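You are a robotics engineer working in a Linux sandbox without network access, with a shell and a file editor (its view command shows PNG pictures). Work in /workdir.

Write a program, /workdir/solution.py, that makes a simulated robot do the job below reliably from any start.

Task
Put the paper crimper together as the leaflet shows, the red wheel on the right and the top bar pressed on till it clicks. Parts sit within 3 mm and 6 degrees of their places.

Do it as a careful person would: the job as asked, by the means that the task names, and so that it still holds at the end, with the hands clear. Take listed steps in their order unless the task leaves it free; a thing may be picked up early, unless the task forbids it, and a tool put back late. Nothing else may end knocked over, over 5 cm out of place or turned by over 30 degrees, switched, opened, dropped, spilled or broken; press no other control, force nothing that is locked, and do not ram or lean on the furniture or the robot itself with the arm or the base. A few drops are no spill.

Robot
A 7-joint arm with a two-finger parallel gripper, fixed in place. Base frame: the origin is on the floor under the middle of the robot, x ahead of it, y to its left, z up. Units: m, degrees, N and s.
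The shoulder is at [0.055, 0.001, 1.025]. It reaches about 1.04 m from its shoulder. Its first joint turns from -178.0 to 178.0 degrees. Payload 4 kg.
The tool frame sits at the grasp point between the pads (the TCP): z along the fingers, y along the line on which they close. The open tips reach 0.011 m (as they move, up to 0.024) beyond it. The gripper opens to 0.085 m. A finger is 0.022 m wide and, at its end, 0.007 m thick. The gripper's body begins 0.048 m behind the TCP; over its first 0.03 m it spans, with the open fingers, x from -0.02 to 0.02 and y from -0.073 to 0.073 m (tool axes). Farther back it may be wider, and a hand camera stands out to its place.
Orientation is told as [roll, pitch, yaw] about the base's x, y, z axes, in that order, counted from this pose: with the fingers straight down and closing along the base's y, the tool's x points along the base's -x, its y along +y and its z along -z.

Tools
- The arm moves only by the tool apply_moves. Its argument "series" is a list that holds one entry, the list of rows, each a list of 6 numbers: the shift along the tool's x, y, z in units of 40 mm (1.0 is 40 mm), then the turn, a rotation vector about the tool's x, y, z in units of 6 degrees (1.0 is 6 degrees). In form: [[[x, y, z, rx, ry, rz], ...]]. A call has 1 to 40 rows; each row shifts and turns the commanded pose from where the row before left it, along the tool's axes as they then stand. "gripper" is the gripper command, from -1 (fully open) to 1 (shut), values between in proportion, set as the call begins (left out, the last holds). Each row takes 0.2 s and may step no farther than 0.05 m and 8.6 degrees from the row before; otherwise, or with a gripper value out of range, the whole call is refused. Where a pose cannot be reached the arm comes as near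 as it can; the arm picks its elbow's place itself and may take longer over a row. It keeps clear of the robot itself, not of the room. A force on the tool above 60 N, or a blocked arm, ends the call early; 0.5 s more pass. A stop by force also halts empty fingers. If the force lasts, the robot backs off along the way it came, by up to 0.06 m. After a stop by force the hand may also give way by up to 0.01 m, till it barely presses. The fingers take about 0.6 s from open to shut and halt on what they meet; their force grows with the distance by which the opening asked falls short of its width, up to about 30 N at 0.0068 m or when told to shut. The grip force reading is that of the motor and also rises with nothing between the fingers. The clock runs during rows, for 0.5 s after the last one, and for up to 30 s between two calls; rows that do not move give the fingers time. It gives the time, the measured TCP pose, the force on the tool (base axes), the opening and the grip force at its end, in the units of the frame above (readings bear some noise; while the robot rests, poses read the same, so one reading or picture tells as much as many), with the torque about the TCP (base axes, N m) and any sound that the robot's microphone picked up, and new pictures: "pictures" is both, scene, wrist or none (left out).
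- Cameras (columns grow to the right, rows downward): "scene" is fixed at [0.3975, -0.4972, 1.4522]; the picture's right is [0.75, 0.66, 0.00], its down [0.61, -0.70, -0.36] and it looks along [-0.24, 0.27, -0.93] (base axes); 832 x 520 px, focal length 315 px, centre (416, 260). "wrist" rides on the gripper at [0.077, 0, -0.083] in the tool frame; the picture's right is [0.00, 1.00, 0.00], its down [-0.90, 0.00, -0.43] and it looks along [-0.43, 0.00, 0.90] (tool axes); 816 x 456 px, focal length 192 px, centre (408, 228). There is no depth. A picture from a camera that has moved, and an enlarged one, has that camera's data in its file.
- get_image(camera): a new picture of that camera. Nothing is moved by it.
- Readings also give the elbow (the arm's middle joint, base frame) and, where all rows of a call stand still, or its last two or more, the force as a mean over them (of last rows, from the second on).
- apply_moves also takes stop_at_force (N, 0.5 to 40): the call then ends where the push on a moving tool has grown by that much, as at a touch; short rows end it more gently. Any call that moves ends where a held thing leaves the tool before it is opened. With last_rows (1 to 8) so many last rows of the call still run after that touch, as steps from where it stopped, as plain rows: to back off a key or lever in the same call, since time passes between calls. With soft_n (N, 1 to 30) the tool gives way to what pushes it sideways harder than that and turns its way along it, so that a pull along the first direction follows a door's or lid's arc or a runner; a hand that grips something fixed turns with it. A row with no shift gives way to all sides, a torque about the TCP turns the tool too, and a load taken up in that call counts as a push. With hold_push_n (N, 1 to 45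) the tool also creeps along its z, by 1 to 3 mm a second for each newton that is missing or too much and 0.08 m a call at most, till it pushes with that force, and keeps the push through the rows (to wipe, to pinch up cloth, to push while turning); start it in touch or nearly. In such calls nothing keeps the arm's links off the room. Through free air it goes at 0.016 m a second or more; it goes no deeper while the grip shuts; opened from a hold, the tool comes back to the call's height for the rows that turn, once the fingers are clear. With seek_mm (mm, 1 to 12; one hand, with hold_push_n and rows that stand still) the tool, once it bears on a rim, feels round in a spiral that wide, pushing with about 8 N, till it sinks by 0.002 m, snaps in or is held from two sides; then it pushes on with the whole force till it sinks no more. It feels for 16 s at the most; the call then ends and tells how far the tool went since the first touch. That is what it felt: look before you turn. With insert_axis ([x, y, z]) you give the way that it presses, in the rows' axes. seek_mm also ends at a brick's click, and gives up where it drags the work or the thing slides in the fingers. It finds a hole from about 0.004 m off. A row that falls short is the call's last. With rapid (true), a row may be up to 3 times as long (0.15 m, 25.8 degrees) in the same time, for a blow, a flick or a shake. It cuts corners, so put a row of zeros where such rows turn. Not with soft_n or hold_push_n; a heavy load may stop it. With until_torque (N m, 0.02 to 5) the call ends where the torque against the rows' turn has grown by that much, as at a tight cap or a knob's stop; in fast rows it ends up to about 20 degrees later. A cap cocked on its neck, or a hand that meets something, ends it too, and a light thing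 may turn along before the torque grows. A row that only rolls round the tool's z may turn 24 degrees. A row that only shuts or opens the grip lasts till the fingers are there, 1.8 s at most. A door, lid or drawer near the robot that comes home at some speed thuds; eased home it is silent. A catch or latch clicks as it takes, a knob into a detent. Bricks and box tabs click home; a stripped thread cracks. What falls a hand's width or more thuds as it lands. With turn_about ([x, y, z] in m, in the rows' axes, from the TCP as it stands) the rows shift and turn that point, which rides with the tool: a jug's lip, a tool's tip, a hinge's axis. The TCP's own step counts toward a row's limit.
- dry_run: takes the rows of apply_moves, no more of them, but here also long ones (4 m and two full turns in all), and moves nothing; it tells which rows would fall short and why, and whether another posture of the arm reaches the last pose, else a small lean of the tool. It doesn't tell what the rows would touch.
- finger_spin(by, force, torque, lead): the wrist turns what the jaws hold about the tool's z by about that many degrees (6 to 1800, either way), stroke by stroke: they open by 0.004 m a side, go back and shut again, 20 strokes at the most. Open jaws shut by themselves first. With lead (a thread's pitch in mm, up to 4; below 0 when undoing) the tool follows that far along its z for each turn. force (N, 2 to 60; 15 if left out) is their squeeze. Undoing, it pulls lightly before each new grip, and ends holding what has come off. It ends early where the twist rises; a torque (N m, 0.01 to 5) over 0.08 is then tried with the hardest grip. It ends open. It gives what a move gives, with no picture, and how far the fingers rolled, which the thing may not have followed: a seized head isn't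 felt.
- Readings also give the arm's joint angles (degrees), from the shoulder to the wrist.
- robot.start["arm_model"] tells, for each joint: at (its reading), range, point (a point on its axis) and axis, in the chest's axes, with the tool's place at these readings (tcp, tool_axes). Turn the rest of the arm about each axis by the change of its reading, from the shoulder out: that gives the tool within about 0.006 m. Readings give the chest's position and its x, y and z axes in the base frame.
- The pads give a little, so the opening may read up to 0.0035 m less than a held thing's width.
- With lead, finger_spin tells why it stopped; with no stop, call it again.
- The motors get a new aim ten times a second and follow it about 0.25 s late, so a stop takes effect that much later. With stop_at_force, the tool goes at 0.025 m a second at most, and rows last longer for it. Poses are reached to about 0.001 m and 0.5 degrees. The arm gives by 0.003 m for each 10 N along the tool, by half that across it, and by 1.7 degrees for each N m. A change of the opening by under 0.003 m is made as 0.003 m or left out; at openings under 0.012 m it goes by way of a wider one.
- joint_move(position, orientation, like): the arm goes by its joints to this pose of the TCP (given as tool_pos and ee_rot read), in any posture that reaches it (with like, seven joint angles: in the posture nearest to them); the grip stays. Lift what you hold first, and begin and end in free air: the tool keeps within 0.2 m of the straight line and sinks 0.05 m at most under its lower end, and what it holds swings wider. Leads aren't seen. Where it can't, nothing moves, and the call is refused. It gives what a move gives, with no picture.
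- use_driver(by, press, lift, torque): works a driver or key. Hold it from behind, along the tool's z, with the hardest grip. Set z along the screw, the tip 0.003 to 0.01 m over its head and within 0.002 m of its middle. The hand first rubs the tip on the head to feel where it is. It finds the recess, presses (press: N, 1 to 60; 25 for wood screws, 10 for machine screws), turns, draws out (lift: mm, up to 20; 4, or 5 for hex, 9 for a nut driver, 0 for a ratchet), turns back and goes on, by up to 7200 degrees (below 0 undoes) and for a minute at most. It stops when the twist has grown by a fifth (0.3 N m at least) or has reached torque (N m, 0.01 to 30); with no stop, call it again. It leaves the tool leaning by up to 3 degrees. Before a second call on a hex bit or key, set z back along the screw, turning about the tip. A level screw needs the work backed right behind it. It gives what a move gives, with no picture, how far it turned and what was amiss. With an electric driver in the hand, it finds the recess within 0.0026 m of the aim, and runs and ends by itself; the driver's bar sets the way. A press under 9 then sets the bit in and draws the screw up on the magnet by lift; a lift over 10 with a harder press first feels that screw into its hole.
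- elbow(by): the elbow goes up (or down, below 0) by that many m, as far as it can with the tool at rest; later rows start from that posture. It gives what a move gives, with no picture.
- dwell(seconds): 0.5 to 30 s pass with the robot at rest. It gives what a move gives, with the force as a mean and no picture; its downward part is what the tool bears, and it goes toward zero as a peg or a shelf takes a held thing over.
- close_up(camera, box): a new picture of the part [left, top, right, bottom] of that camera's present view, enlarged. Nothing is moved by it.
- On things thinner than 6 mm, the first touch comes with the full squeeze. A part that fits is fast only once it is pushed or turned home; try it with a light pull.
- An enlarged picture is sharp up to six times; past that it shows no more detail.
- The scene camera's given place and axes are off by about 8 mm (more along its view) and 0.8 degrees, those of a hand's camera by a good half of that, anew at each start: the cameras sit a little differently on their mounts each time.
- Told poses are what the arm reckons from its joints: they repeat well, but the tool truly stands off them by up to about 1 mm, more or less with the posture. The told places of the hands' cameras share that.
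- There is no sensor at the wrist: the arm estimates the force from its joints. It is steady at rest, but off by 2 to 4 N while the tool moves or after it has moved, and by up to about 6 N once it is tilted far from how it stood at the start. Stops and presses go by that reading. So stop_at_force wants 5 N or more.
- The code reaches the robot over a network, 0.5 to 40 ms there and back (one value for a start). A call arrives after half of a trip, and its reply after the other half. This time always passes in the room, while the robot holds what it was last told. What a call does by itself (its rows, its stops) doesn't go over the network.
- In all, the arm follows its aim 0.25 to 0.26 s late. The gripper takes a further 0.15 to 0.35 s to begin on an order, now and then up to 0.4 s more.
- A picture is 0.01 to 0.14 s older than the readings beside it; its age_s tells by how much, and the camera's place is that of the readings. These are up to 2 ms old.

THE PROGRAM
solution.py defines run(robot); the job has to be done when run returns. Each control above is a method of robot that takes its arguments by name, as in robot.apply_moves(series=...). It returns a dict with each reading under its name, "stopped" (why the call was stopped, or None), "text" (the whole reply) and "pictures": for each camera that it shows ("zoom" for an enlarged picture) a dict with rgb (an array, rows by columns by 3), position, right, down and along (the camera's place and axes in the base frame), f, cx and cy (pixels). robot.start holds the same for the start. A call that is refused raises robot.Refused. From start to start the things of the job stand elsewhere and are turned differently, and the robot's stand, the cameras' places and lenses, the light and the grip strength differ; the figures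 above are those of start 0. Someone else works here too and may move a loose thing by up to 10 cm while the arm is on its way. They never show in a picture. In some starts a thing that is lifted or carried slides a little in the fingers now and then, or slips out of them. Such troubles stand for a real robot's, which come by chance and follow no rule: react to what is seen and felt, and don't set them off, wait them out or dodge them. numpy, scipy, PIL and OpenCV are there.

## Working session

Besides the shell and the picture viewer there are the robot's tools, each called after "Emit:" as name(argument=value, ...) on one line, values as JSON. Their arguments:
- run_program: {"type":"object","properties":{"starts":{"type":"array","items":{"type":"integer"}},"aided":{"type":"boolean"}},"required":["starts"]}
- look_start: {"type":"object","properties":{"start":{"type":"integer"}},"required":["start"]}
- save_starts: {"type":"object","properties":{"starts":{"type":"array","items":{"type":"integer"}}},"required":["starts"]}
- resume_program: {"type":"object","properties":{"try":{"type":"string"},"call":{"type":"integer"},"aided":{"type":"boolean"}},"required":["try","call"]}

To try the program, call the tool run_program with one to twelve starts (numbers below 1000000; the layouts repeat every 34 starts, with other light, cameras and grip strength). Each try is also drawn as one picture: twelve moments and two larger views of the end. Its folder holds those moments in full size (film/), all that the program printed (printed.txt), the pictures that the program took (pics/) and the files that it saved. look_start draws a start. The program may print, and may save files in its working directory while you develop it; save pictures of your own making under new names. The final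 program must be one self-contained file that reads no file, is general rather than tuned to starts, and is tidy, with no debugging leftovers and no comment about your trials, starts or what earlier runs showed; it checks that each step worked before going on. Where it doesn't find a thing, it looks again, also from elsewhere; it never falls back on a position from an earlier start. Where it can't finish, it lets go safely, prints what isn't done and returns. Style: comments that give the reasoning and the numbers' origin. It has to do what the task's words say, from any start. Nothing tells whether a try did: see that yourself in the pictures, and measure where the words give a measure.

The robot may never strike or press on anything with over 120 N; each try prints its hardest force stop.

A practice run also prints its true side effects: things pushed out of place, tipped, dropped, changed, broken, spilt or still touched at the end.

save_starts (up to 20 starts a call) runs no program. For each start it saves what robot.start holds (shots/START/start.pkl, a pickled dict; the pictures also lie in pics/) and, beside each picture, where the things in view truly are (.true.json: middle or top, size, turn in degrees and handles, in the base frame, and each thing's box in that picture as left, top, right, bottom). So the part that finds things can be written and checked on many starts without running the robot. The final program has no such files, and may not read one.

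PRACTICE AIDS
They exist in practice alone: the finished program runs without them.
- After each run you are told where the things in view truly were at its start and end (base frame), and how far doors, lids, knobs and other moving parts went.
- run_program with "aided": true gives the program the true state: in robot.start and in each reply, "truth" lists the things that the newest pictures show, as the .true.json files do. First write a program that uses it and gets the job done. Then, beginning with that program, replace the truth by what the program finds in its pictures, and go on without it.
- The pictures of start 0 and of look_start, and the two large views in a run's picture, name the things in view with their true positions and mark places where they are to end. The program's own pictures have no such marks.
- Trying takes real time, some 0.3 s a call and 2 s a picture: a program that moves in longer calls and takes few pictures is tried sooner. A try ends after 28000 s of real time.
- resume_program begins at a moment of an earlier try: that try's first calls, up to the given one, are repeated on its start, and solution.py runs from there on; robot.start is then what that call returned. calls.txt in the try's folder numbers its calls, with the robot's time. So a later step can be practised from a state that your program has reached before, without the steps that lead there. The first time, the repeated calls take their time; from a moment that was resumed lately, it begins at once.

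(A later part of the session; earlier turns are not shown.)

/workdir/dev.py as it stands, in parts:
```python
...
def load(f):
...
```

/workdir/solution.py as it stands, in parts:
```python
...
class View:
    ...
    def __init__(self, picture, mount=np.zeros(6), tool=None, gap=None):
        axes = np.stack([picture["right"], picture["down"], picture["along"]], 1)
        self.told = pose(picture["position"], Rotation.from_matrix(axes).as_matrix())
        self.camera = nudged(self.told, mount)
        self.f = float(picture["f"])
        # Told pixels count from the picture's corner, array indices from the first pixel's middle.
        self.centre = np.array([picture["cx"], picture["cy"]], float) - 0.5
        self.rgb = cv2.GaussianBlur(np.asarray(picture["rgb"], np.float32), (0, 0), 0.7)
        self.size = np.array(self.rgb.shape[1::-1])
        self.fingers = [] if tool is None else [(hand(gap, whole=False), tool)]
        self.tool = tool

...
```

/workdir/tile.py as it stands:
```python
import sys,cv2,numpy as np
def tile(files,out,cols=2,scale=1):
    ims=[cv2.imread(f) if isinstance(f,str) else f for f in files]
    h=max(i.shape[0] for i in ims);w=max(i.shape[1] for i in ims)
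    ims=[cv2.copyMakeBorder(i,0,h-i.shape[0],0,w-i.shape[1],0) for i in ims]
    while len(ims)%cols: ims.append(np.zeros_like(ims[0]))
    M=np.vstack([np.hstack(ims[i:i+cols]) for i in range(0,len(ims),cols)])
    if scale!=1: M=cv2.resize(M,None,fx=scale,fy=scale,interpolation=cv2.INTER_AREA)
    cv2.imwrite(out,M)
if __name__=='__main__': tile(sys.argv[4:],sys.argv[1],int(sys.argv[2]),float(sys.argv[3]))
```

View /tmp/a.png

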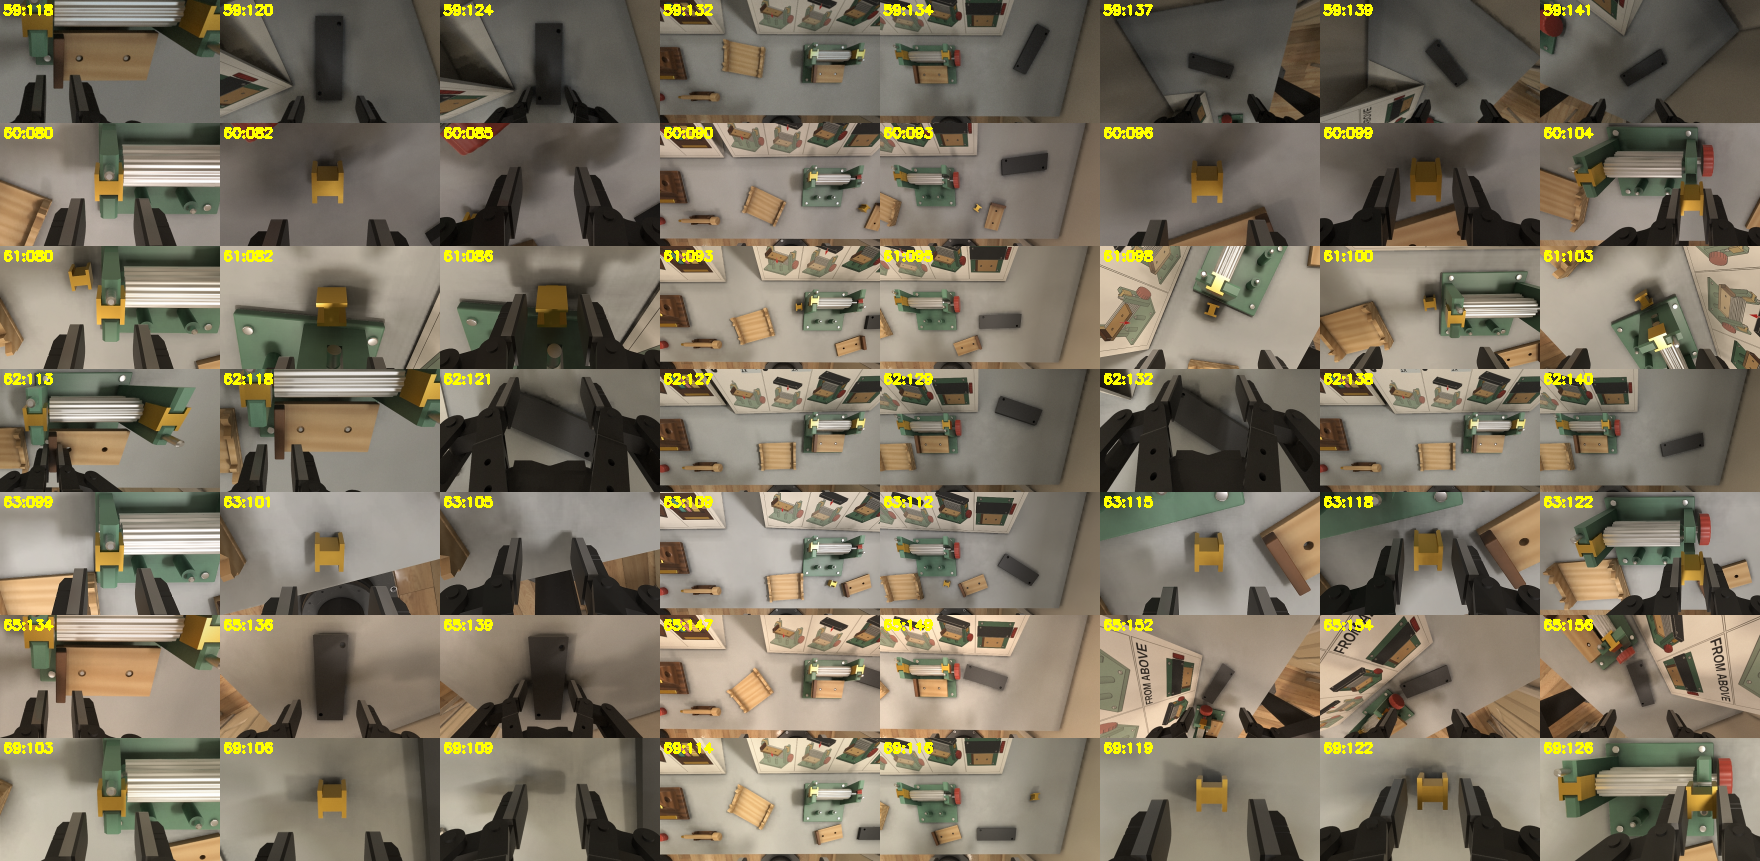

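View /tmp/b.png

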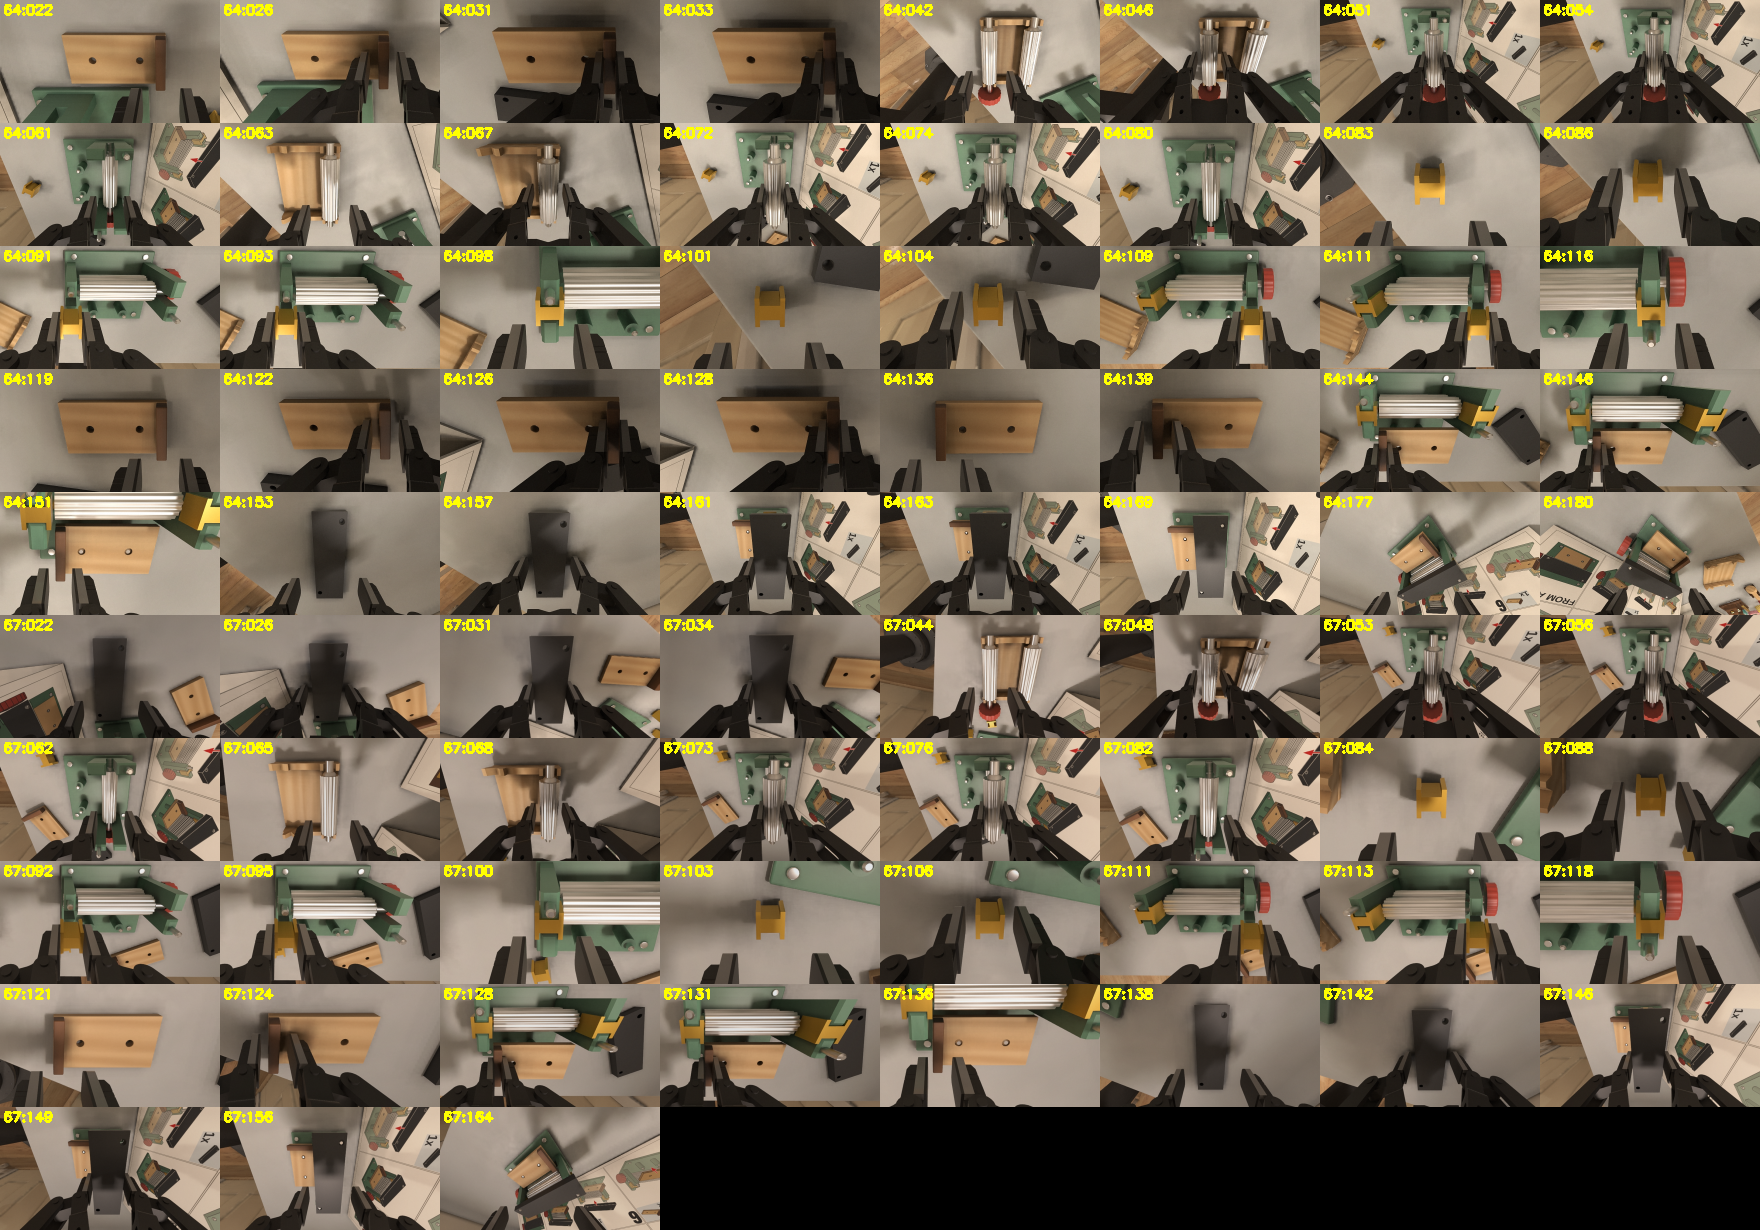

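Emit:
run_program(starts=[70,71,72,73,74,75,76,77,78,79,80])

```text
start 70: the program ran to its end; ended at 220 s after 117 calls; force stops 0; side effects: none; picture: runs/028_start70/film.png
truly, at the start (base frame, m): red-wheeled roller middle [0.333, 0.468, 0.767], turned 98.0 degrees; plain fluted roller middle [0.377, 0.516, 0.767], turned 80.0 degrees; bearing block middle [0.464, 0.187, 0.752], turned -25.0 degrees; bearing block middle [0.402, 0.226, 0.752], turned 1.0 degrees; feed plate middle [0.575, 0.132, 0.75], turned 12.0 degrees; top bar middle [0.649, 0.226, 0.746], turned -39.0 degrees; roller rest middle [0.352, 0.496, 0.754], turned -52.0 degrees; crimper leaflet middle [0.596, 0.468, 0.88], turned -45.0 degrees; spindle middle [0.107, 0.568, 0.764], turned -45.0 degrees; spindle rest middle [0.111, 0.564, 0.752], turned -45.0 degrees
truly, at the end (base frame, m): red-wheeled roller middle [0.497, 0.354, 0.774], turned 45.0 degrees; plain fluted roller middle [0.489, 0.362, 0.798], turned -135.0 degrees; bearing block middle [0.529, 0.322, 0.815], turned -45.0 degrees; bearing block middle [0.45, 0.401, 0.815], turned -45.0 degrees; feed plate middle [0.455, 0.328, 0.788], turned -45.0 degrees; top bar middle [0.489, 0.362, 0.834], turned -45.0 degrees; crimper leaflet middle [0.596, 0.468, 0.88], turned -45.0 degrees; roller rest middle [0.352, 0.496, 0.754], turned -52.0 degrees; spindle middle [0.107, 0.568, 0.764], turned -45.0 degrees; spindle rest middle [0.111, 0.564, 0.752], turned -45.0 degrees
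The crimper is put together, and the top bar has clicked.

start 71: the program ran to its end; ended at 251 s after 135 calls; force stops 0; side effects: none; picture: runs/028_start71/film.png
truly, at the start (base frame, m): red-wheeled roller middle [0.316, 0.335, 0.767], turned 136.0 degrees; plain fluted roller middle [0.322, 0.4, 0.767], turned 118.0 degrees; bearing block middle [0.453, 0.474, 0.752], turned -31.0 degrees; bearing block middle [0.646, 0.396, 0.752], turned -103.0 degrees; feed plate middle [0.63, 0.307, 0.75], turned -26.0 degrees; top bar middle [0.816, 0.395, 0.746], turned -164.0 degrees; roller rest middle [0.314, 0.369, 0.754], turned -14.0 degrees
truly, at the end (base frame, m): red-wheeled roller middle [0.551, 0.452, 0.774], turned 90.0 degrees; plain fluted roller middle [0.54, 0.453, 0.798], turned -90.0 degrees; bearing block middle [0.596, 0.452, 0.815], turned -180.0 degrees; bearing block middle [0.484, 0.452, 0.815], turned 0.0 degrees; feed plate middle [0.54, 0.404, 0.788], turned 0.0 degrees; top bar middle [0.54, 0.452, 0.834], turned -180.0 degrees; crimper leaflet middle [0.523, 0.6, 0.88], turned 0.0 degrees; roller rest middle [0.314, 0.369, 0.754], turned -14.0 degrees
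The crimper is put together, and the top bar has clicked.

start 72: the program ran to its end; ended at 247 s after 130 calls; force stops 0; side effects: none; picture: runs/028_start72/film.png
truly, at the start (base frame, m): red-wheeled roller middle [0.337, 0.434, 0.767], turned 83.0 degrees; plain fluted roller middle [0.391, 0.468, 0.767], turned 65.0 degrees; bearing block middle [0.432, 0.36, 0.752], turned 51.0 degrees; bearing block middle [0.409, 0.313, 0.752], turned 136.0 degrees; feed plate middle [0.572, 0.196, 0.75], turned -38.0 degrees; top bar middle [0.67, 0.237, 0.746], turned -55.0 degrees; crimper leaflet middle [0.701, 0.426, 0.88], turned -48.0 degrees; roller rest middle [0.362, 0.456, 0.754], turned -67.0 degrees
truly, at the end (base frame, m): red-wheeled roller middle [0.532, 0.39, 0.774], turned 45.0 degrees; plain fluted roller middle [0.525, 0.398, 0.798], turned -135.0 degrees; bearing block middle [0.564, 0.357, 0.815], turned 135.0 degrees; bearing block middle [0.485, 0.437, 0.815], turned 135.0 degrees; feed plate middle [0.491, 0.363, 0.788], turned -45.0 degrees; top bar middle [0.525, 0.397, 0.834], turned -45.0 degrees; roller rest middle [0.363, 0.456, 0.754], turned -67.0 degrees; crimper leaflet middle [0.701, 0.426, 0.88], turned -48.0 degrees
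The crimper is put together, and the top bar has clicked.

start 73: the program ran to its end; ended at 246 s after 131 calls; force stops 0; side effects: none; picture: runs/028_start73/film.png
truly, at the start (base frame, m): red-wheeled roller middle [0.44, 0.463, 0.767], turned 97.0 degrees; plain fluted roller middle [0.484, 0.51, 0.767], turned 79.0 degrees; bearing block middle [0.581, 0.458, 0.752], turned -10.0 degrees; bearing block middle [0.705, 0.231, 0.752], turned -78.0 degrees; feed plate middle [0.629, 0.262, 0.75], turned -43.0 degrees; top bar middle [0.769, 0.154, 0.746], turned -55.0 degrees; roller rest middle [0.458, 0.491, 0.754], turned -52.0 degrees; spindle middle [0.283, 0.603, 0.764], turned -45.0 degrees; spindle rest middle [0.288, 0.599, 0.752], turned -45.0 degrees
truly, at the end (base frame, m): red-wheeled roller middle [0.674, 0.39, 0.774], turned 45.0 degrees; plain fluted roller middle [0.666, 0.397, 0.798], turned 45.0 degrees; bearing block middle [0.706, 0.357, 0.815], turned -45.0 degrees; bearing block middle [0.626, 0.437, 0.815], turned -45.0 degrees; feed plate middle [0.632, 0.364, 0.788], turned -45.0 degrees; top bar middle [0.666, 0.397, 0.834], turned -45.0 degrees; crimper leaflet middle [0.765, 0.493, 0.88], turned -47.0 degrees; roller rest middle [0.459, 0.492, 0.754], turned -53.0 degrees; spindle middle [0.283, 0.603, 0.764], turned -45.0 degrees; spindle rest middle [0.288, 0.599, 0.752], turned -45.0 degrees
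The crimper is put together, and the top bar has clicked.

start 74: the program ran to its end; ended at 267 s after 135 calls; force stops 0; side effects: none; picture: runs/028_start74/film.png
truly, at the start (base frame, m): red-wheeled roller middle [0.314, 0.429, 0.767], turned 102.0 degrees; plain fluted roller middle [0.355, 0.48, 0.767], turned 84.0 degrees; bearing block middle [0.47, 0.298, 0.752], turned 78.0 degrees; bearing block middle [0.45, 0.508, 0.752], turned -111.0 degrees; feed plate middle [0.548, 0.211, 0.75], turned -171.0 degrees; top bar middle [0.6, 0.339, 0.746], turned -35.0 degrees; spindle middle [0.107, 0.639, 0.764], turned -45.0 degrees; spindle rest middle [0.111, 0.634, 0.752], turned -45.0 degrees; roller rest middle [0.331, 0.458, 0.754], turned -48.0 degrees
truly, at the end (base frame, m): red-wheeled roller middle [0.498, 0.425, 0.774], turned -135.0 degrees; plain fluted roller middle [0.489, 0.432, 0.798], turned 45.0 degrees; bearing block middle [0.45, 0.472, 0.815], turned 135.0 degrees; bearing block middle [0.529, 0.393, 0.815], turned -45.0 degrees; feed plate middle [0.456, 0.399, 0.788], turned -45.0 degrees; top bar middle [0.489, 0.433, 0.834], turned -45.0 degrees; roller rest middle [0.331, 0.458, 0.754], turned -48.0 degrees; crimper leaflet middle [0.633, 0.512, 0.88], turned -45.0 degrees
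The crimper is put together, and the top bar has clicked.

start 75: the program ran to its end; ended at 220 s after 119 calls; force stops 0; side effects: none; picture: runs/028_start75/film.png
truly, at the start (base frame, m): red-wheeled roller middle [0.438, 0.472, 0.767], turned 131.0 degrees; plain fluted roller middle [0.449, 0.536, 0.767], turned 113.0 degrees; bearing block middle [0.336, 0.433, 0.752], turned -19.0 degrees; bearing block middle [0.598, 0.26, 0.752], turned 2.0 degrees; feed plate middle [0.704, 0.106, 0.75], turned -11.0 degrees; top bar middle [0.732, 0.231, 0.746], turned 146.0 degrees
truly, at the end (base frame, m): red-wheeled roller middle [0.638, 0.355, 0.774], turned 45.0 degrees; plain fluted roller middle [0.63, 0.362, 0.798], turned 45.0 degrees; bearing block middle [0.67, 0.322, 0.815], turned -45.0 degrees; bearing block middle [0.591, 0.402, 0.815], turned -45.0 degrees; feed plate middle [0.597, 0.328, 0.788], turned -45.0 degrees; top bar middle [0.631, 0.362, 0.834], turned 135.0 degrees; crimper leaflet middle [0.741, 0.47, 0.88], turned -45.0 degrees; roller rest middle [0.439, 0.507, 0.754], turned -19.0 degrees; spindle middle [0.248, 0.568, 0.764], turned -45.0 degrees; spindle rest middle [0.252, 0.564, 0.752], turned -45.0 degrees
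The crimper is put together, and the top bar has clicked.

start 76: the program ran to its end; ended at 287 s after 156 calls; force stops 0; side effects: none; picture: runs/028_start76/film.png
truly, at the start (base frame, m): red-wheeled roller middle [0.395, 0.52, 0.767], turned 94.0 degrees; plain fluted roller middle [0.441, 0.566, 0.767], turned 76.0 degrees; bearing block middle [0.475, 0.279, 0.752], turned -139.0 degrees; bearing block middle [0.68, 0.263, 0.752], turned -68.0 degrees; feed plate middle [0.759, 0.183, 0.75], turned -176.0 degrees; top bar middle [0.6, 0.266, 0.746], turned 52.0 degrees; crimper leaflet middle [0.687, 0.511, 0.88], turned -47.0 degrees; roller rest middle [0.415, 0.547, 0.754], turned -55.0 degrees
truly, at the end (base frame, m): red-wheeled roller middle [0.602, 0.39, 0.774], turned 45.0 degrees; plain fluted roller middle [0.595, 0.397, 0.798], turned -135.0 degrees; bearing block middle [0.556, 0.437, 0.815], turned -45.0 degrees; bearing block middle [0.635, 0.358, 0.815], turned -45.0 degrees; feed plate middle [0.561, 0.364, 0.788], turned -45.0 degrees; top bar middle [0.595, 0.397, 0.834], turned -45.0 degrees; crimper leaflet middle [0.687, 0.511, 0.88], turned -47.0 degrees; roller rest middle [0.414, 0.547, 0.754], turned -55.0 degrees; spindle middle [0.213, 0.603, 0.764], turned -45.0 degrees
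The crimper is put together, and the top bar has clicked.

start 77: the program ran to its end; ended at 629 s after 274 calls; force stops 0; side effects: none; picture: runs/028_start77/film.png
truly, at the start (base frame, m): red-wheeled roller middle [0.425, 0.497, 0.767], turned 132.0 degrees; plain fluted roller middle [0.434, 0.561, 0.767], turned 114.0 degrees; bearing block middle [0.519, 0.378, 0.752], turned -69.0 degrees; bearing block middle [0.519, 0.448, 0.752], turned 131.0 degrees; feed plate middle [0.731, 0.198, 0.75], turned -6.0 degrees; top bar middle [0.637, 0.309, 0.746], turned 43.0 degrees; door middle [0.44, -0.44, 0.999], turned to 0.0 degrees (shut 0.0, open 100.0)
truly, at the end (base frame, m): red-wheeled roller middle [0.638, 0.426, 0.774], turned 45.0 degrees; plain fluted roller middle [0.631, 0.432, 0.798], turned 45.0 degrees; bearing block middle [0.591, 0.472, 0.815], turned -45.0 degrees; bearing block middle [0.671, 0.393, 0.815], turned 135.0 degrees; feed plate middle [0.597, 0.399, 0.788], turned -45.0 degrees; top bar middle [0.631, 0.433, 0.834], turned -45.0 degrees; crimper leaflet middle [0.738, 0.523, 0.88], turned -48.0 degrees; roller rest middle [0.425, 0.53, 0.754], turned -17.0 degrees; spindle middle [0.248, 0.639, 0.764], turned -45.0 degrees
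truly, parts that move: door turns from 0 (shut) to 100 (open) degrees: 0 at the start, 0 to 0 on the way, 0 at the end
The crimper is put together, and the top bar has clicked.

start 78: the program ran to its end; ended at 416 s after 191 calls; force stops 0; side effects: none; picture: runs/028_start78/film.png
truly, at the start (base frame, m): red-wheeled roller middle [0.377, 0.48, 0.767], turned 111.0 degrees; plain fluted roller middle [0.408, 0.537, 0.767], turned 93.0 degrees; bearing block middle [0.499, 0.464, 0.752], turned 122.0 degrees; bearing block middle [0.542, 0.268, 0.752], turned 21.0 degrees; feed plate middle [0.762, 0.126, 0.75], turned -160.0 degrees; top bar middle [0.681, 0.262, 0.746], turned -45.0 degrees; roller rest middle [0.388, 0.512, 0.754], turned -39.0 degrees; crimper leaflet middle [0.73, 0.457, 0.88], turned -46.0 degrees
truly, at the end (base frame, m): red-wheeled roller middle [0.603, 0.39, 0.774], turned -135.0 degrees; plain fluted roller middle [0.595, 0.397, 0.798], turned 45.0 degrees; bearing block middle [0.636, 0.358, 0.815], turned 135.0 degrees; bearing block middle [0.556, 0.437, 0.815], turned -45.0 degrees; feed plate middle [0.562, 0.364, 0.788], turned -45.0 degrees; top bar middle [0.595, 0.397, 0.834], turned 135.0 degrees; crimper leaflet middle [0.73, 0.457, 0.88], turned -46.0 degrees; roller rest middle [0.388, 0.511, 0.754], turned -39.0 degrees; spindle middle [0.213, 0.603, 0.764], turned -45.0 degrees; spindle rest middle [0.217, 0.599, 0.752], turned -45.0 degrees
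The crimper is put together, and the top bar has clicked.

start 79: the program ran to its end; ended at 273 s after 144 calls; force stops 0; side effects: none; picture: runs/028_start79/film.png
truly, at the start (base frame, m): red-wheeled roller middle [0.314, 0.613, 0.767], turned 124.0 degrees; plain fluted roller middle [0.331, 0.675, 0.767], turned 107.0 degrees; bearing block middle [0.376, 0.493, 0.752], turned -47.0 degrees; bearing block middle [0.36, 0.401, 0.752], turned -156.0 degrees; feed plate middle [0.451, 0.373, 0.75], turned 152.0 degrees; top bar middle [0.613, 0.363, 0.746], turned -20.0 degrees
truly, at the end (base frame, m): red-wheeled roller middle [0.497, 0.496, 0.774], turned -135.0 degrees; plain fluted roller middle [0.489, 0.503, 0.798], turned -135.0 degrees; bearing block middle [0.45, 0.543, 0.815], turned -45.0 degrees; bearing block middle [0.529, 0.463, 0.815], turned 135.0 degrees; feed plate middle [0.456, 0.47, 0.788], turned -45.0 degrees; top bar middle [0.489, 0.503, 0.834], turned 135.0 degrees; crimper leaflet middle [0.59, 0.608, 0.88], turned -44.0 degrees; roller rest middle [0.317, 0.645, 0.754], turned -25.0 degrees; spindle middle [0.107, 0.709, 0.764], turned -45.0 degrees
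The crimper is put together, and the top bar has clicked.

start 80: the program ran to its end; ended at 727 s after 279 calls; force stops 0; side effects: none; picture: runs/028_start80/film.png
truly, at the start (base frame, m): red-wheeled roller middle [0.327, 0.389, 0.767], turned 81.0 degrees; plain fluted roller middle [0.383, 0.422, 0.767], turned 63.0 degrees; bearing block middle [0.533, 0.173, 0.752], turned 151.0 degrees; bearing block middle [0.531, 0.092, 0.752], turned 141.0 degrees; feed plate middle [0.612, 0.064, 0.75], turned -91.0 degrees; top bar middle [0.682, 0.147, 0.746], turned 130.0 degrees; roller rest middle [0.353, 0.411, 0.754], turned -69.0 degrees; spindle middle [0.178, 0.497, 0.764], turned -45.0 degrees
truly, at the end (base frame, m): red-wheeled roller middle [0.568, 0.284, 0.774], turned -135.0 degrees; plain fluted roller middle [0.56, 0.291, 0.798], turned 45.0 degrees; bearing block middle [0.6, 0.252, 0.815], turned -45.0 degrees; bearing block middle [0.52, 0.331, 0.815], turned 135.0 degrees; feed plate middle [0.526, 0.258, 0.788], turned -45.0 degrees; top bar middle [0.56, 0.291, 0.834], turned 135.0 degrees; crimper leaflet middle [0.732, 0.31, 0.88], turned -50.0 degrees; roller rest middle [0.352, 0.41, 0.754], turned -69.0 degrees; spindle middle [0.178, 0.497, 0.764], turned -45.0 degrees
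The crimper is put together, and the top bar has clicked.
```

Emit:
run_program(starts=[81,82,83,84,85,86,87,88,89,90,91])

```text
start 81: the program ran to its end; ended at 241 s after 119 calls; force stops 0; side effects: none; picture: runs/029_start81/film.png
truly, at the start (base frame, m): red-wheeled roller middle [0.407, 0.412, 0.767], turned -167.0 degrees; plain fluted roller middle [0.467, 0.438, 0.767], turned -166.0 degrees; bearing block middle [0.518, 0.341, 0.752], turned -41.0 degrees; bearing block middle [0.773, 0.274, 0.752], turned -91.0 degrees; feed plate middle [0.675, 0.118, 0.75], turned 121.0 degrees; top bar middle [0.729, 0.202, 0.746], turned -44.0 degrees; roller rest middle [0.436, 0.43, 0.754], turned -76.0 degrees
truly, at the end (base frame, m): red-wheeled roller middle [0.603, 0.39, 0.774], turned -135.0 degrees; plain fluted roller middle [0.595, 0.397, 0.798], turned 45.0 degrees; bearing block middle [0.556, 0.437, 0.815], turned -45.0 degrees; bearing block middle [0.635, 0.358, 0.815], turned -45.0 degrees; feed plate middle [0.561, 0.364, 0.788], turned -45.0 degrees; top bar middle [0.595, 0.397, 0.834], turned -45.0 degrees; crimper leaflet middle [0.638, 0.54, 0.88], turned -38.0 degrees; roller rest middle [0.435, 0.43, 0.754], turned -76.0 degrees; spindle middle [0.213, 0.603, 0.764], turned -45.0 degrees; spindle rest middle [0.217, 0.599, 0.752], turned -45.0 degrees
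The crimper is put together, and the top bar has clicked.

start 82: the program ran to its end; ended at 256 s after 123 calls; force stops 0; side effects: none; picture: runs/029_start82/film.png
truly, at the start (base frame, m): red-wheeled roller middle [0.382, 0.443, 0.767], turned 137.0 degrees; plain fluted roller middle [0.386, 0.508, 0.767], turned 119.0 degrees; bearing block middle [0.498, 0.503, 0.752], turned 15.0 degrees; bearing block middle [0.558, 0.302, 0.752], turned -155.0 degrees; feed plate middle [0.583, 0.218, 0.75], turned 60.0 degrees; top bar middle [0.714, 0.226, 0.746], turned 139.0 degrees; spindle middle [0.213, 0.603, 0.764], turned -45.0 degrees; spindle rest middle [0.217, 0.599, 0.752], turned -45.0 degrees; red end knob middle [0.101, 0.708, 0.749], turned 45.0 degrees; roller rest middle [0.379, 0.477, 0.754], turned -13.0 degrees; dispenser stand middle [0.214, 0.752, 0.772], turned -45.0 degrees; yellow washi roll middle [0.058, 0.779, 0.753], turned 45.0 degrees
truly, at the end (base frame, m): red-wheeled roller middle [0.603, 0.39, 0.774], turned 45.0 degrees; plain fluted roller middle [0.595, 0.397, 0.798], turned 45.0 degrees; bearing block middle [0.556, 0.437, 0.815], turned -45.0 degrees; bearing block middle [0.635, 0.358, 0.815], turned 135.0 degrees; feed plate middle [0.562, 0.364, 0.788], turned -45.0 degrees; top bar middle [0.595, 0.397, 0.834], turned 135.0 degrees; crimper leaflet middle [0.699, 0.496, 0.88], turned -45.0 degrees; roller rest middle [0.379, 0.477, 0.754], turned -13.0 degrees; spindle middle [0.213, 0.603, 0.764], turned -45.0 degrees
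The crimper is put together, and the top bar has clicked.

start 83: the program ran to its end; ended at 243 s after 119 calls; force stops 0; side effects: none; picture: runs/029_start83/film.png
truly, at the start (base frame, m): red-wheeled roller middle [0.308, 0.533, 0.767], turned 117.0 degrees; plain fluted roller middle [0.334, 0.593, 0.767], turned 99.0 degrees; bearing block middle [0.368, 0.382, 0.752], turned 89.0 degrees; bearing block middle [0.288, 0.436, 0.752], turned -91.0 degrees; feed plate middle [0.499, 0.278, 0.75], turned 173.0 degrees; top bar middle [0.599, 0.188, 0.746], turned 74.0 degrees; crimper leaflet middle [0.571, 0.564, 0.88], turned -45.0 degrees; roller rest middle [0.317, 0.566, 0.754], turned -33.0 degrees
truly, at the end (base frame, m): red-wheeled roller middle [0.498, 0.425, 0.774], turned -135.0 degrees; plain fluted roller middle [0.489, 0.433, 0.798], turned 45.0 degrees; bearing block middle [0.449, 0.472, 0.815], turned 135.0 degrees; bearing block middle [0.529, 0.393, 0.815], turned -45.0 degrees; feed plate middle [0.456, 0.399, 0.788], turned -45.0 degrees; top bar middle [0.489, 0.433, 0.834], turned 135.0 degrees; crimper leaflet middle [0.571, 0.564, 0.88], turned -45.0 degrees; roller rest middle [0.317, 0.566, 0.754], turned -33.0 degrees; spindle middle [0.107, 0.639, 0.764], turned -45.0 degrees; spindle rest middle [0.111, 0.634, 0.752], turned -45.0 degrees
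The crimper is put together, and the top bar has clicked.

start 84: the program ran to its end; ended at 298 s after 145 calls; force stops 0; side effects: none; picture: runs/029_start84/film.png
truly, at the start (base frame, m): red-wheeled roller middle [0.414, 0.385, 0.767], turned 116.0 degrees; plain fluted roller middle [0.44, 0.444, 0.767], turned 98.0 degrees; bearing block middle [0.479, 0.237, 0.752], turned 107.0 degrees; bearing block middle [0.795, 0.119, 0.752], turned -62.0 degrees; feed plate middle [0.633, 0.008, 0.75], turned -69.0 degrees; top bar middle [0.68, 0.148, 0.746], turned -132.0 degrees; roller rest middle [0.422, 0.418, 0.754], turned -34.0 degrees
truly, at the end (base frame, m): red-wheeled roller middle [0.568, 0.283, 0.774], turned 45.0 degrees; plain fluted roller middle [0.56, 0.292, 0.798], turned -135.0 degrees; bearing block middle [0.52, 0.33, 0.815], turned 135.0 degrees; bearing block middle [0.599, 0.251, 0.815], turned -45.0 degrees; feed plate middle [0.526, 0.258, 0.788], turned -45.0 degrees; top bar middle [0.56, 0.291, 0.834], turned 135.0 degrees; crimper leaflet middle [0.664, 0.405, 0.88], turned -44.0 degrees; roller rest middle [0.422, 0.417, 0.754], turned -34.0 degrees
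The crimper is put together, and the top bar has clicked.

start 85: the program ran to its end; ended at 285 s after 139 calls; force stops 0; side effects: none; picture: runs/029_start85/film.png
truly, at the start (base frame, m): red-wheeled roller middle [0.32, 0.482, 0.767], turned 124.0 degrees; plain fluted roller middle [0.338, 0.545, 0.767], turned 106.0 degrees; bearing block middle [0.45, 0.441, 0.752], turned 154.0 degrees; bearing block middle [0.753, 0.253, 0.752], turned 85.0 degrees; feed plate middle [0.648, 0.161, 0.75], turned 143.0 degrees; top bar middle [0.601, 0.329, 0.746], turned -135.0 degrees; crimper leaflet middle [0.647, 0.553, 0.88], turned -46.0 degrees; roller rest middle [0.324, 0.516, 0.754], turned -26.0 degrees
truly, at the end (base frame, m): red-wheeled roller middle [0.567, 0.425, 0.774], turned 45.0 degrees; plain fluted roller middle [0.559, 0.433, 0.798], turned 45.0 degrees; bearing block middle [0.52, 0.473, 0.815], turned 135.0 degrees; bearing block middle [0.6, 0.393, 0.815], turned 135.0 degrees; feed plate middle [0.526, 0.399, 0.788], turned -45.0 degrees; top bar middle [0.56, 0.433, 0.834], turned 135.0 degrees; crimper leaflet middle [0.647, 0.553, 0.88], turned -46.0 degrees; roller rest middle [0.324, 0.516, 0.754], turned -26.0 degrees; spindle middle [0.178, 0.639, 0.764], turned -45.0 degrees
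The crimper is put together, and the top bar has clicked.

start 86: the program ran to its end; ended at 260 s after 121 calls; force stops 0; side effects: none; picture: runs/029_start86/film.png
truly, at the start (base frame, m): red-wheeled roller middle [0.351, 0.465, 0.767], turned 117.0 degrees; plain fluted roller middle [0.376, 0.525, 0.767], turned 99.0 degrees; bearing block middle [0.44, 0.55, 0.752], turned 13.0 degrees; bearing block middle [0.436, 0.331, 0.752], turned 141.0 degrees; feed plate middle [0.639, 0.165, 0.75], turned -92.0 degrees; top bar middle [0.664, 0.302, 0.746], turned -40.0 degrees
truly, at the end (base frame, m): red-wheeled roller middle [0.568, 0.425, 0.774], turned 45.0 degrees; plain fluted roller middle [0.56, 0.432, 0.798], turned 45.0 degrees; bearing block middle [0.521, 0.472, 0.815], turned -45.0 degrees; bearing block middle [0.6, 0.393, 0.815], turned 135.0 degrees; feed plate middle [0.527, 0.399, 0.788], turned -45.0 degrees; top bar middle [0.56, 0.433, 0.834], turned -45.0 degrees; crimper leaflet middle [0.688, 0.503, 0.88], turned -46.0 degrees; roller rest middle [0.359, 0.498, 0.754], turned -33.0 degrees; spindle middle [0.178, 0.639, 0.764], turned -45.0 degrees; spindle rest middle [0.182, 0.634, 0.752], turned -45.0 degrees
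The crimper is put together, and the top bar has clicked.

start 87: the program ran to its end; ended at 281 s after 139 calls; force stops 0; side effects: none; picture: runs/029_start87/film.png
truly, at the start (base frame, m): red-wheeled roller middle [0.36, 0.576, 0.767], turned 100.0 degrees; plain fluted roller middle [0.402, 0.626, 0.767], turned 82.0 degrees; bearing block middle [0.486, 0.496, 0.752], turned 68.0 degrees; bearing block middle [0.29, 0.564, 0.752], turned -128.0 degrees; feed plate middle [0.642, 0.345, 0.75], turned -152.0 degrees; top bar middle [0.732, 0.212, 0.746], turned 175.0 degrees; door middle [0.404, -0.405, 0.999], turned to 0.0 degrees (shut 0.0, open 100.0)
truly, at the end (base frame, m): red-wheeled roller middle [0.603, 0.461, 0.774], turned 45.0 degrees; plain fluted roller middle [0.595, 0.469, 0.798], turned 45.0 degrees; bearing block middle [0.556, 0.508, 0.815], turned 135.0 degrees; bearing block middle [0.635, 0.429, 0.815], turned 135.0 degrees; feed plate middle [0.561, 0.434, 0.788], turned -45.0 degrees; top bar middle [0.595, 0.468, 0.834], turned 135.0 degrees; crimper leaflet middle [0.702, 0.574, 0.88], turned -45.0 degrees; roller rest middle [0.378, 0.605, 0.754], turned -50.0 degrees; spindle middle [0.213, 0.674, 0.764], turned -45.0 degrees
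truly, parts that move: door turns from 0 (shut) to 100 (open) degrees: 0 at the start, 0 to 0 on the way, 0 at the end
The crimper is put together, and the top bar has clicked.

start 88: the program ran to its end; ended at 305 s after 129 calls; force stops 0; side effects: none; picture: runs/029_start88/film.png
truly, at the start (base frame, m): red-wheeled roller middle [0.473, -0.352, 0.767], turned -1.0 degrees; plain fluted roller middle [0.514, -0.402, 0.767], turned -19.0 degrees; bearing block middle [0.503, -0.499, 0.752], turned 115.0 degrees; bearing block middle [0.566, -0.441, 0.752], turned -46.0 degrees; feed plate middle [0.226, -0.594, 0.75], turned 125.0 degrees; top bar middle [0.324, -0.653, 0.746], turned -125.0 degrees; roller rest middle [0.498, -0.374, 0.754], turned -151.0 degrees
truly, at the end (base frame, m): red-wheeled roller middle [0.425, -0.567, 0.774], turned -45.0 degrees; plain fluted roller middle [0.433, -0.56, 0.798], turned 135.0 degrees; bearing block middle [0.393, -0.599, 0.815], turned 45.0 degrees; bearing block middle [0.473, -0.52, 0.815], turned -135.0 degrees; feed plate middle [0.399, -0.526, 0.788], turned -135.0 degrees; top bar middle [0.433, -0.56, 0.834], turned -135.0 degrees; crimper leaflet middle [0.538, -0.663, 0.88], turned -133.0 degrees; roller rest middle [0.499, -0.375, 0.754], turned -151.0 degrees; spindle middle [0.639, -0.177, 0.764], turned -135.0 degrees
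The crimper is put together, and the top bar has clicked.

start 89: the program ran to its end; ended at 246 s after 123 calls; force stops 0; side effects: none; picture: runs/029_start89/film.png
truly, at the start (base frame, m): red-wheeled roller middle [0.305, 0.573, 0.767], turned 93.0 degrees; plain fluted roller middle [0.353, 0.616, 0.767], turned 75.0 degrees; bearing block middle [0.448, 0.514, 0.752], turned 33.0 degrees; bearing block middle [0.495, 0.432, 0.752], turned 133.0 degrees; feed plate middle [0.414, 0.437, 0.75], turned 43.0 degrees; top bar middle [0.623, 0.355, 0.746], turned -70.0 degrees
truly, at the end (base frame, m): red-wheeled roller middle [0.568, 0.496, 0.774], turned 45.0 degrees; plain fluted roller middle [0.56, 0.504, 0.798], turned 45.0 degrees; bearing block middle [0.521, 0.543, 0.815], turned 135.0 degrees; bearing block middle [0.6, 0.464, 0.815], turned 135.0 degrees; feed plate middle [0.526, 0.47, 0.788], turned -45.0 degrees; top bar middle [0.56, 0.503, 0.834], turned -45.0 degrees; crimper leaflet middle [0.73, 0.536, 0.88], turned -41.0 degrees; roller rest middle [0.326, 0.599, 0.754], turned -57.0 degrees; spindle middle [0.178, 0.709, 0.764], turned -45.0 degrees
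The crimper is put together, and the top bar has clicked.

start 90: the program ran to its end; ended at 275 s after 132 calls; force stops 0; side effects: none; picture: runs/029_start90/film.png
truly, at the start (base frame, m): red-wheeled roller middle [0.373, 0.432, 0.767], turned 110.0 degrees; plain fluted roller middle [0.406, 0.488, 0.767], turned 92.0 degrees; bearing block middle [0.509, 0.335, 0.752], turned 31.0 degrees; bearing block middle [0.484, 0.488, 0.752], turned -128.0 degrees; feed plate middle [0.572, 0.228, 0.75], turned 58.0 degrees; top bar middle [0.709, 0.239, 0.746], turned -30.0 degrees; roller rest middle [0.385, 0.463, 0.754], turned -40.0 degrees
truly, at the end (base frame, m): red-wheeled roller middle [0.603, 0.389, 0.774], turned 45.0 degrees; plain fluted roller middle [0.595, 0.398, 0.798], turned -135.0 degrees; bearing block middle [0.635, 0.357, 0.815], turned -45.0 degrees; bearing block middle [0.555, 0.437, 0.815], turned -45.0 degrees; feed plate middle [0.562, 0.364, 0.788], turned -45.0 degrees; top bar middle [0.595, 0.397, 0.834], turned -45.0 degrees; crimper leaflet middle [0.776, 0.413, 0.88], turned -45.0 degrees; roller rest middle [0.385, 0.463, 0.754], turned -40.0 degrees; spindle middle [0.213, 0.603, 0.764], turned -45.0 degrees; spindle rest middle [0.217, 0.599, 0.752], turned -45.0 degrees
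The crimper is put together, and the top bar has clicked.

start 91: the program ran to its end; ended at 259 s after 134 calls; force stops 0; side effects: none; picture: runs/029_start91/film.png
truly, at the start (base frame, m): red-wheeled roller middle [0.376, 0.548, 0.767], turned 122.0 degrees; plain fluted roller middle [0.396, 0.61, 0.767], turned 104.0 degrees; bearing block middle [0.617, 0.165, 0.752], turned -73.0 degrees; bearing block middle [0.503, 0.308, 0.752], turned 10.0 degrees; feed plate middle [0.595, 0.266, 0.75], turned 125.0 degrees; top bar middle [0.771, 0.241, 0.746], turned 10.0 degrees; door middle [0.369, -0.44, 0.999], turned to 0.0 degrees (shut 0.0, open 100.0)
truly, at the end (base frame, m): red-wheeled roller middle [0.567, 0.425, 0.774], turned 45.0 degrees; plain fluted roller middle [0.56, 0.433, 0.798], turned -135.0 degrees; bearing block middle [0.6, 0.393, 0.815], turned -45.0 degrees; bearing block middle [0.52, 0.473, 0.815], turned -45.0 degrees; feed plate middle [0.526, 0.399, 0.788], turned -45.0 degrees; top bar middle [0.56, 0.433, 0.834], turned -45.0 degrees; crimper leaflet middle [0.657, 0.556, 0.88], turned -44.0 degrees; roller rest middle [0.382, 0.581, 0.754], turned -28.0 degrees; spindle middle [0.178, 0.639, 0.764], turned -45.0 degrees; spindle rest middle [0.182, 0.634, 0.752], turned -45.0 degrees
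truly, parts that move: door turns from 0 (shut) to 100 (open) degrees: 0 at the start, 0 to 0 on the way, 0 at the end
The crimper is put together, and the top bar has clicked.
```

```bash
cd /workdir; cat > t31.py <<'E'
import numpy as np
# true end places (mm): red, plain, block, block, plate, bar; then the plate's turn
D={70:(497,354,489,362,529,322,450,401,455,328,489,362,-45),71:(551,452,540,453,596,452,484,452,540,404,540,452,0),
72:(532,390,525,398,564,357,485,437,491,363,525,397,-45),73:(674,390,666,397,706,357,626,437,632,364,666,397,-45),
74:(498,425,489,432,450,472,529,393,456,399,489,433,-45),75:(638,355,630,362,670,322,591,402,597,328,631,362,-45),
76:(602,390,595,397,556,437,635,358,561,364,595,397,-45),77:(638,426,631,432,591,472,671,393,597,399,631,433,-45),
78:(603,390,595,397,636,358,556,437,562,364,595,397,-45),79:(497,496,489,503,450,543,529,463,456,470,489,503,-45),
80:(568,284,560,291,600,252,520,331,526,258,560,291,-45),81:(603,390,595,397,556,437,635,358,561,364,595,397,-45),
82:(603,390,595,397,556,437,635,358,562,364,595,397,-45),83:(498,425,489,433,449,472,529,393,456,399,489,433,-45),
84:(568,283,560,292,520,330,599,251,526,258,560,291,-45),85:(567,425,559,433,520,473,600,393,526,399,560,433,-45),
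86:(568,425,560,432,521,472,600,393,527,399,560,433,-45),87:(603,461,595,469,556,508,635,429,561,434,595,468,-45),
88:(425,-567,433,-560,393,-599,473,-520,399,-526,433,-560,-135),89:(568,496,560,504,521,543,600,464,526,470,560,503,-45),
90:(603,389,595,398,635,357,555,437,562,364,595,397,-45),91:(567,425,560,433,600,393,520,473,526,399,560,433,-45)}
out=[]
for s,d in D.items():
    a=np.radians(d[12]); d=np.array(d[:12],float).reshape(6,2)
    p=(d-d[5])@np.array([[np.cos(a),np.sin(a)],[-np.sin(a),np.cos(a)]]).T
    if p[2,0]>0: p[[2,3]]=p[[3,2]]
    out.append((s,round(float(np.linalg.norm(p-[(10.5,0),(0,0),(-56,0),(56,0),(0,-48),(0,0)],axis=1).max()),1),bool(p[0,0]>5)))
print(out)
E
python t31.py
python - <<'E'
import cv2,glob,json,numpy as np
from tile import tile
def th(s,f):
    im=cv2.imread(f); k=min(220/im.shape[1],125/im.shape[0]); im=cv2.resize(im,None,fx=k,fy=k,interpolation=cv2.INTER_AREA)
    cv2.putText(im,f'{s}:'+f.split('/')[-1][:3],(3,14),0,0.45,(0,255,255),2); return im
rows=[]
for s in range(70,92):
    fs=sorted(glob.glob(f'runs/02[89]_start{s}/pics/*_zoom.png'))
    H=[json.load(open(f[:-4]+'.json'))['position'][2]>1.04 for f in fs]
    print(s,''.join('H' if h else '.' for h in H))
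    for i in range(6,len(fs)):
        if H[i] and not H[i-1]:
            r=[th(s,f) for f in fs[i-3:i+5]]
            rows.append(r+[np.zeros_like(r[0])]*(8-len(r)))
print(len(rows))
h=(len(rows)+1)//2
tile(sum(rows[:h],[]),'/tmp/a.png',8); tile(sum(rows[h:],[]),'/tmp/b.png',8)
E
cmp solution.py runs/029_start91/solution.py && echo same file
```

```text
[(70, 0.8, True), (71, 1.0, True), (72, 1.0, True), (73, 0.9, True), (74, 1.7, True), (75, 1.0, True), (76, 0.9, True), (77, 1.0, True), (78, 1.5, True), (79, 1.3, True), (80, 0.9, True), (81, 0.9, True), (82, 1.3, True), (83, 1.7, True), (84, 1.0, True), (85, 1.0, True), (86, 1.0, True), (87, 1.0, True), (88, 0.7, True), (89, 1.0, True), (90, 1.3, True), (91, 0.7, True)]
70 H...HH...............................
71 H...HH...................................
72 H...HH.................HH................
73 H...HH...................................
74 H...HH...................................
75 H...HH...............................
76 H...HH..........................................
77 H...HH..HH.....................HH.............HH.........HHHH.......................
78 H...HH..........................HH.........HH..............
79 H...HH.................HH....................
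80 H...HH............HH..HH........HHHH........HHHH.............HH.....HH........................
81 H...HH...............................
82 H...HH................................
83 H...HH...............................
84 H...HH............HH...........................
85 H...HH....................................
86 H...HH...............................
87 H...HH....................................
88 H...HH.HH................................
89 H...HH................................
90 H...HH......................HH...........
91 H...HH...................................
17
same file
```

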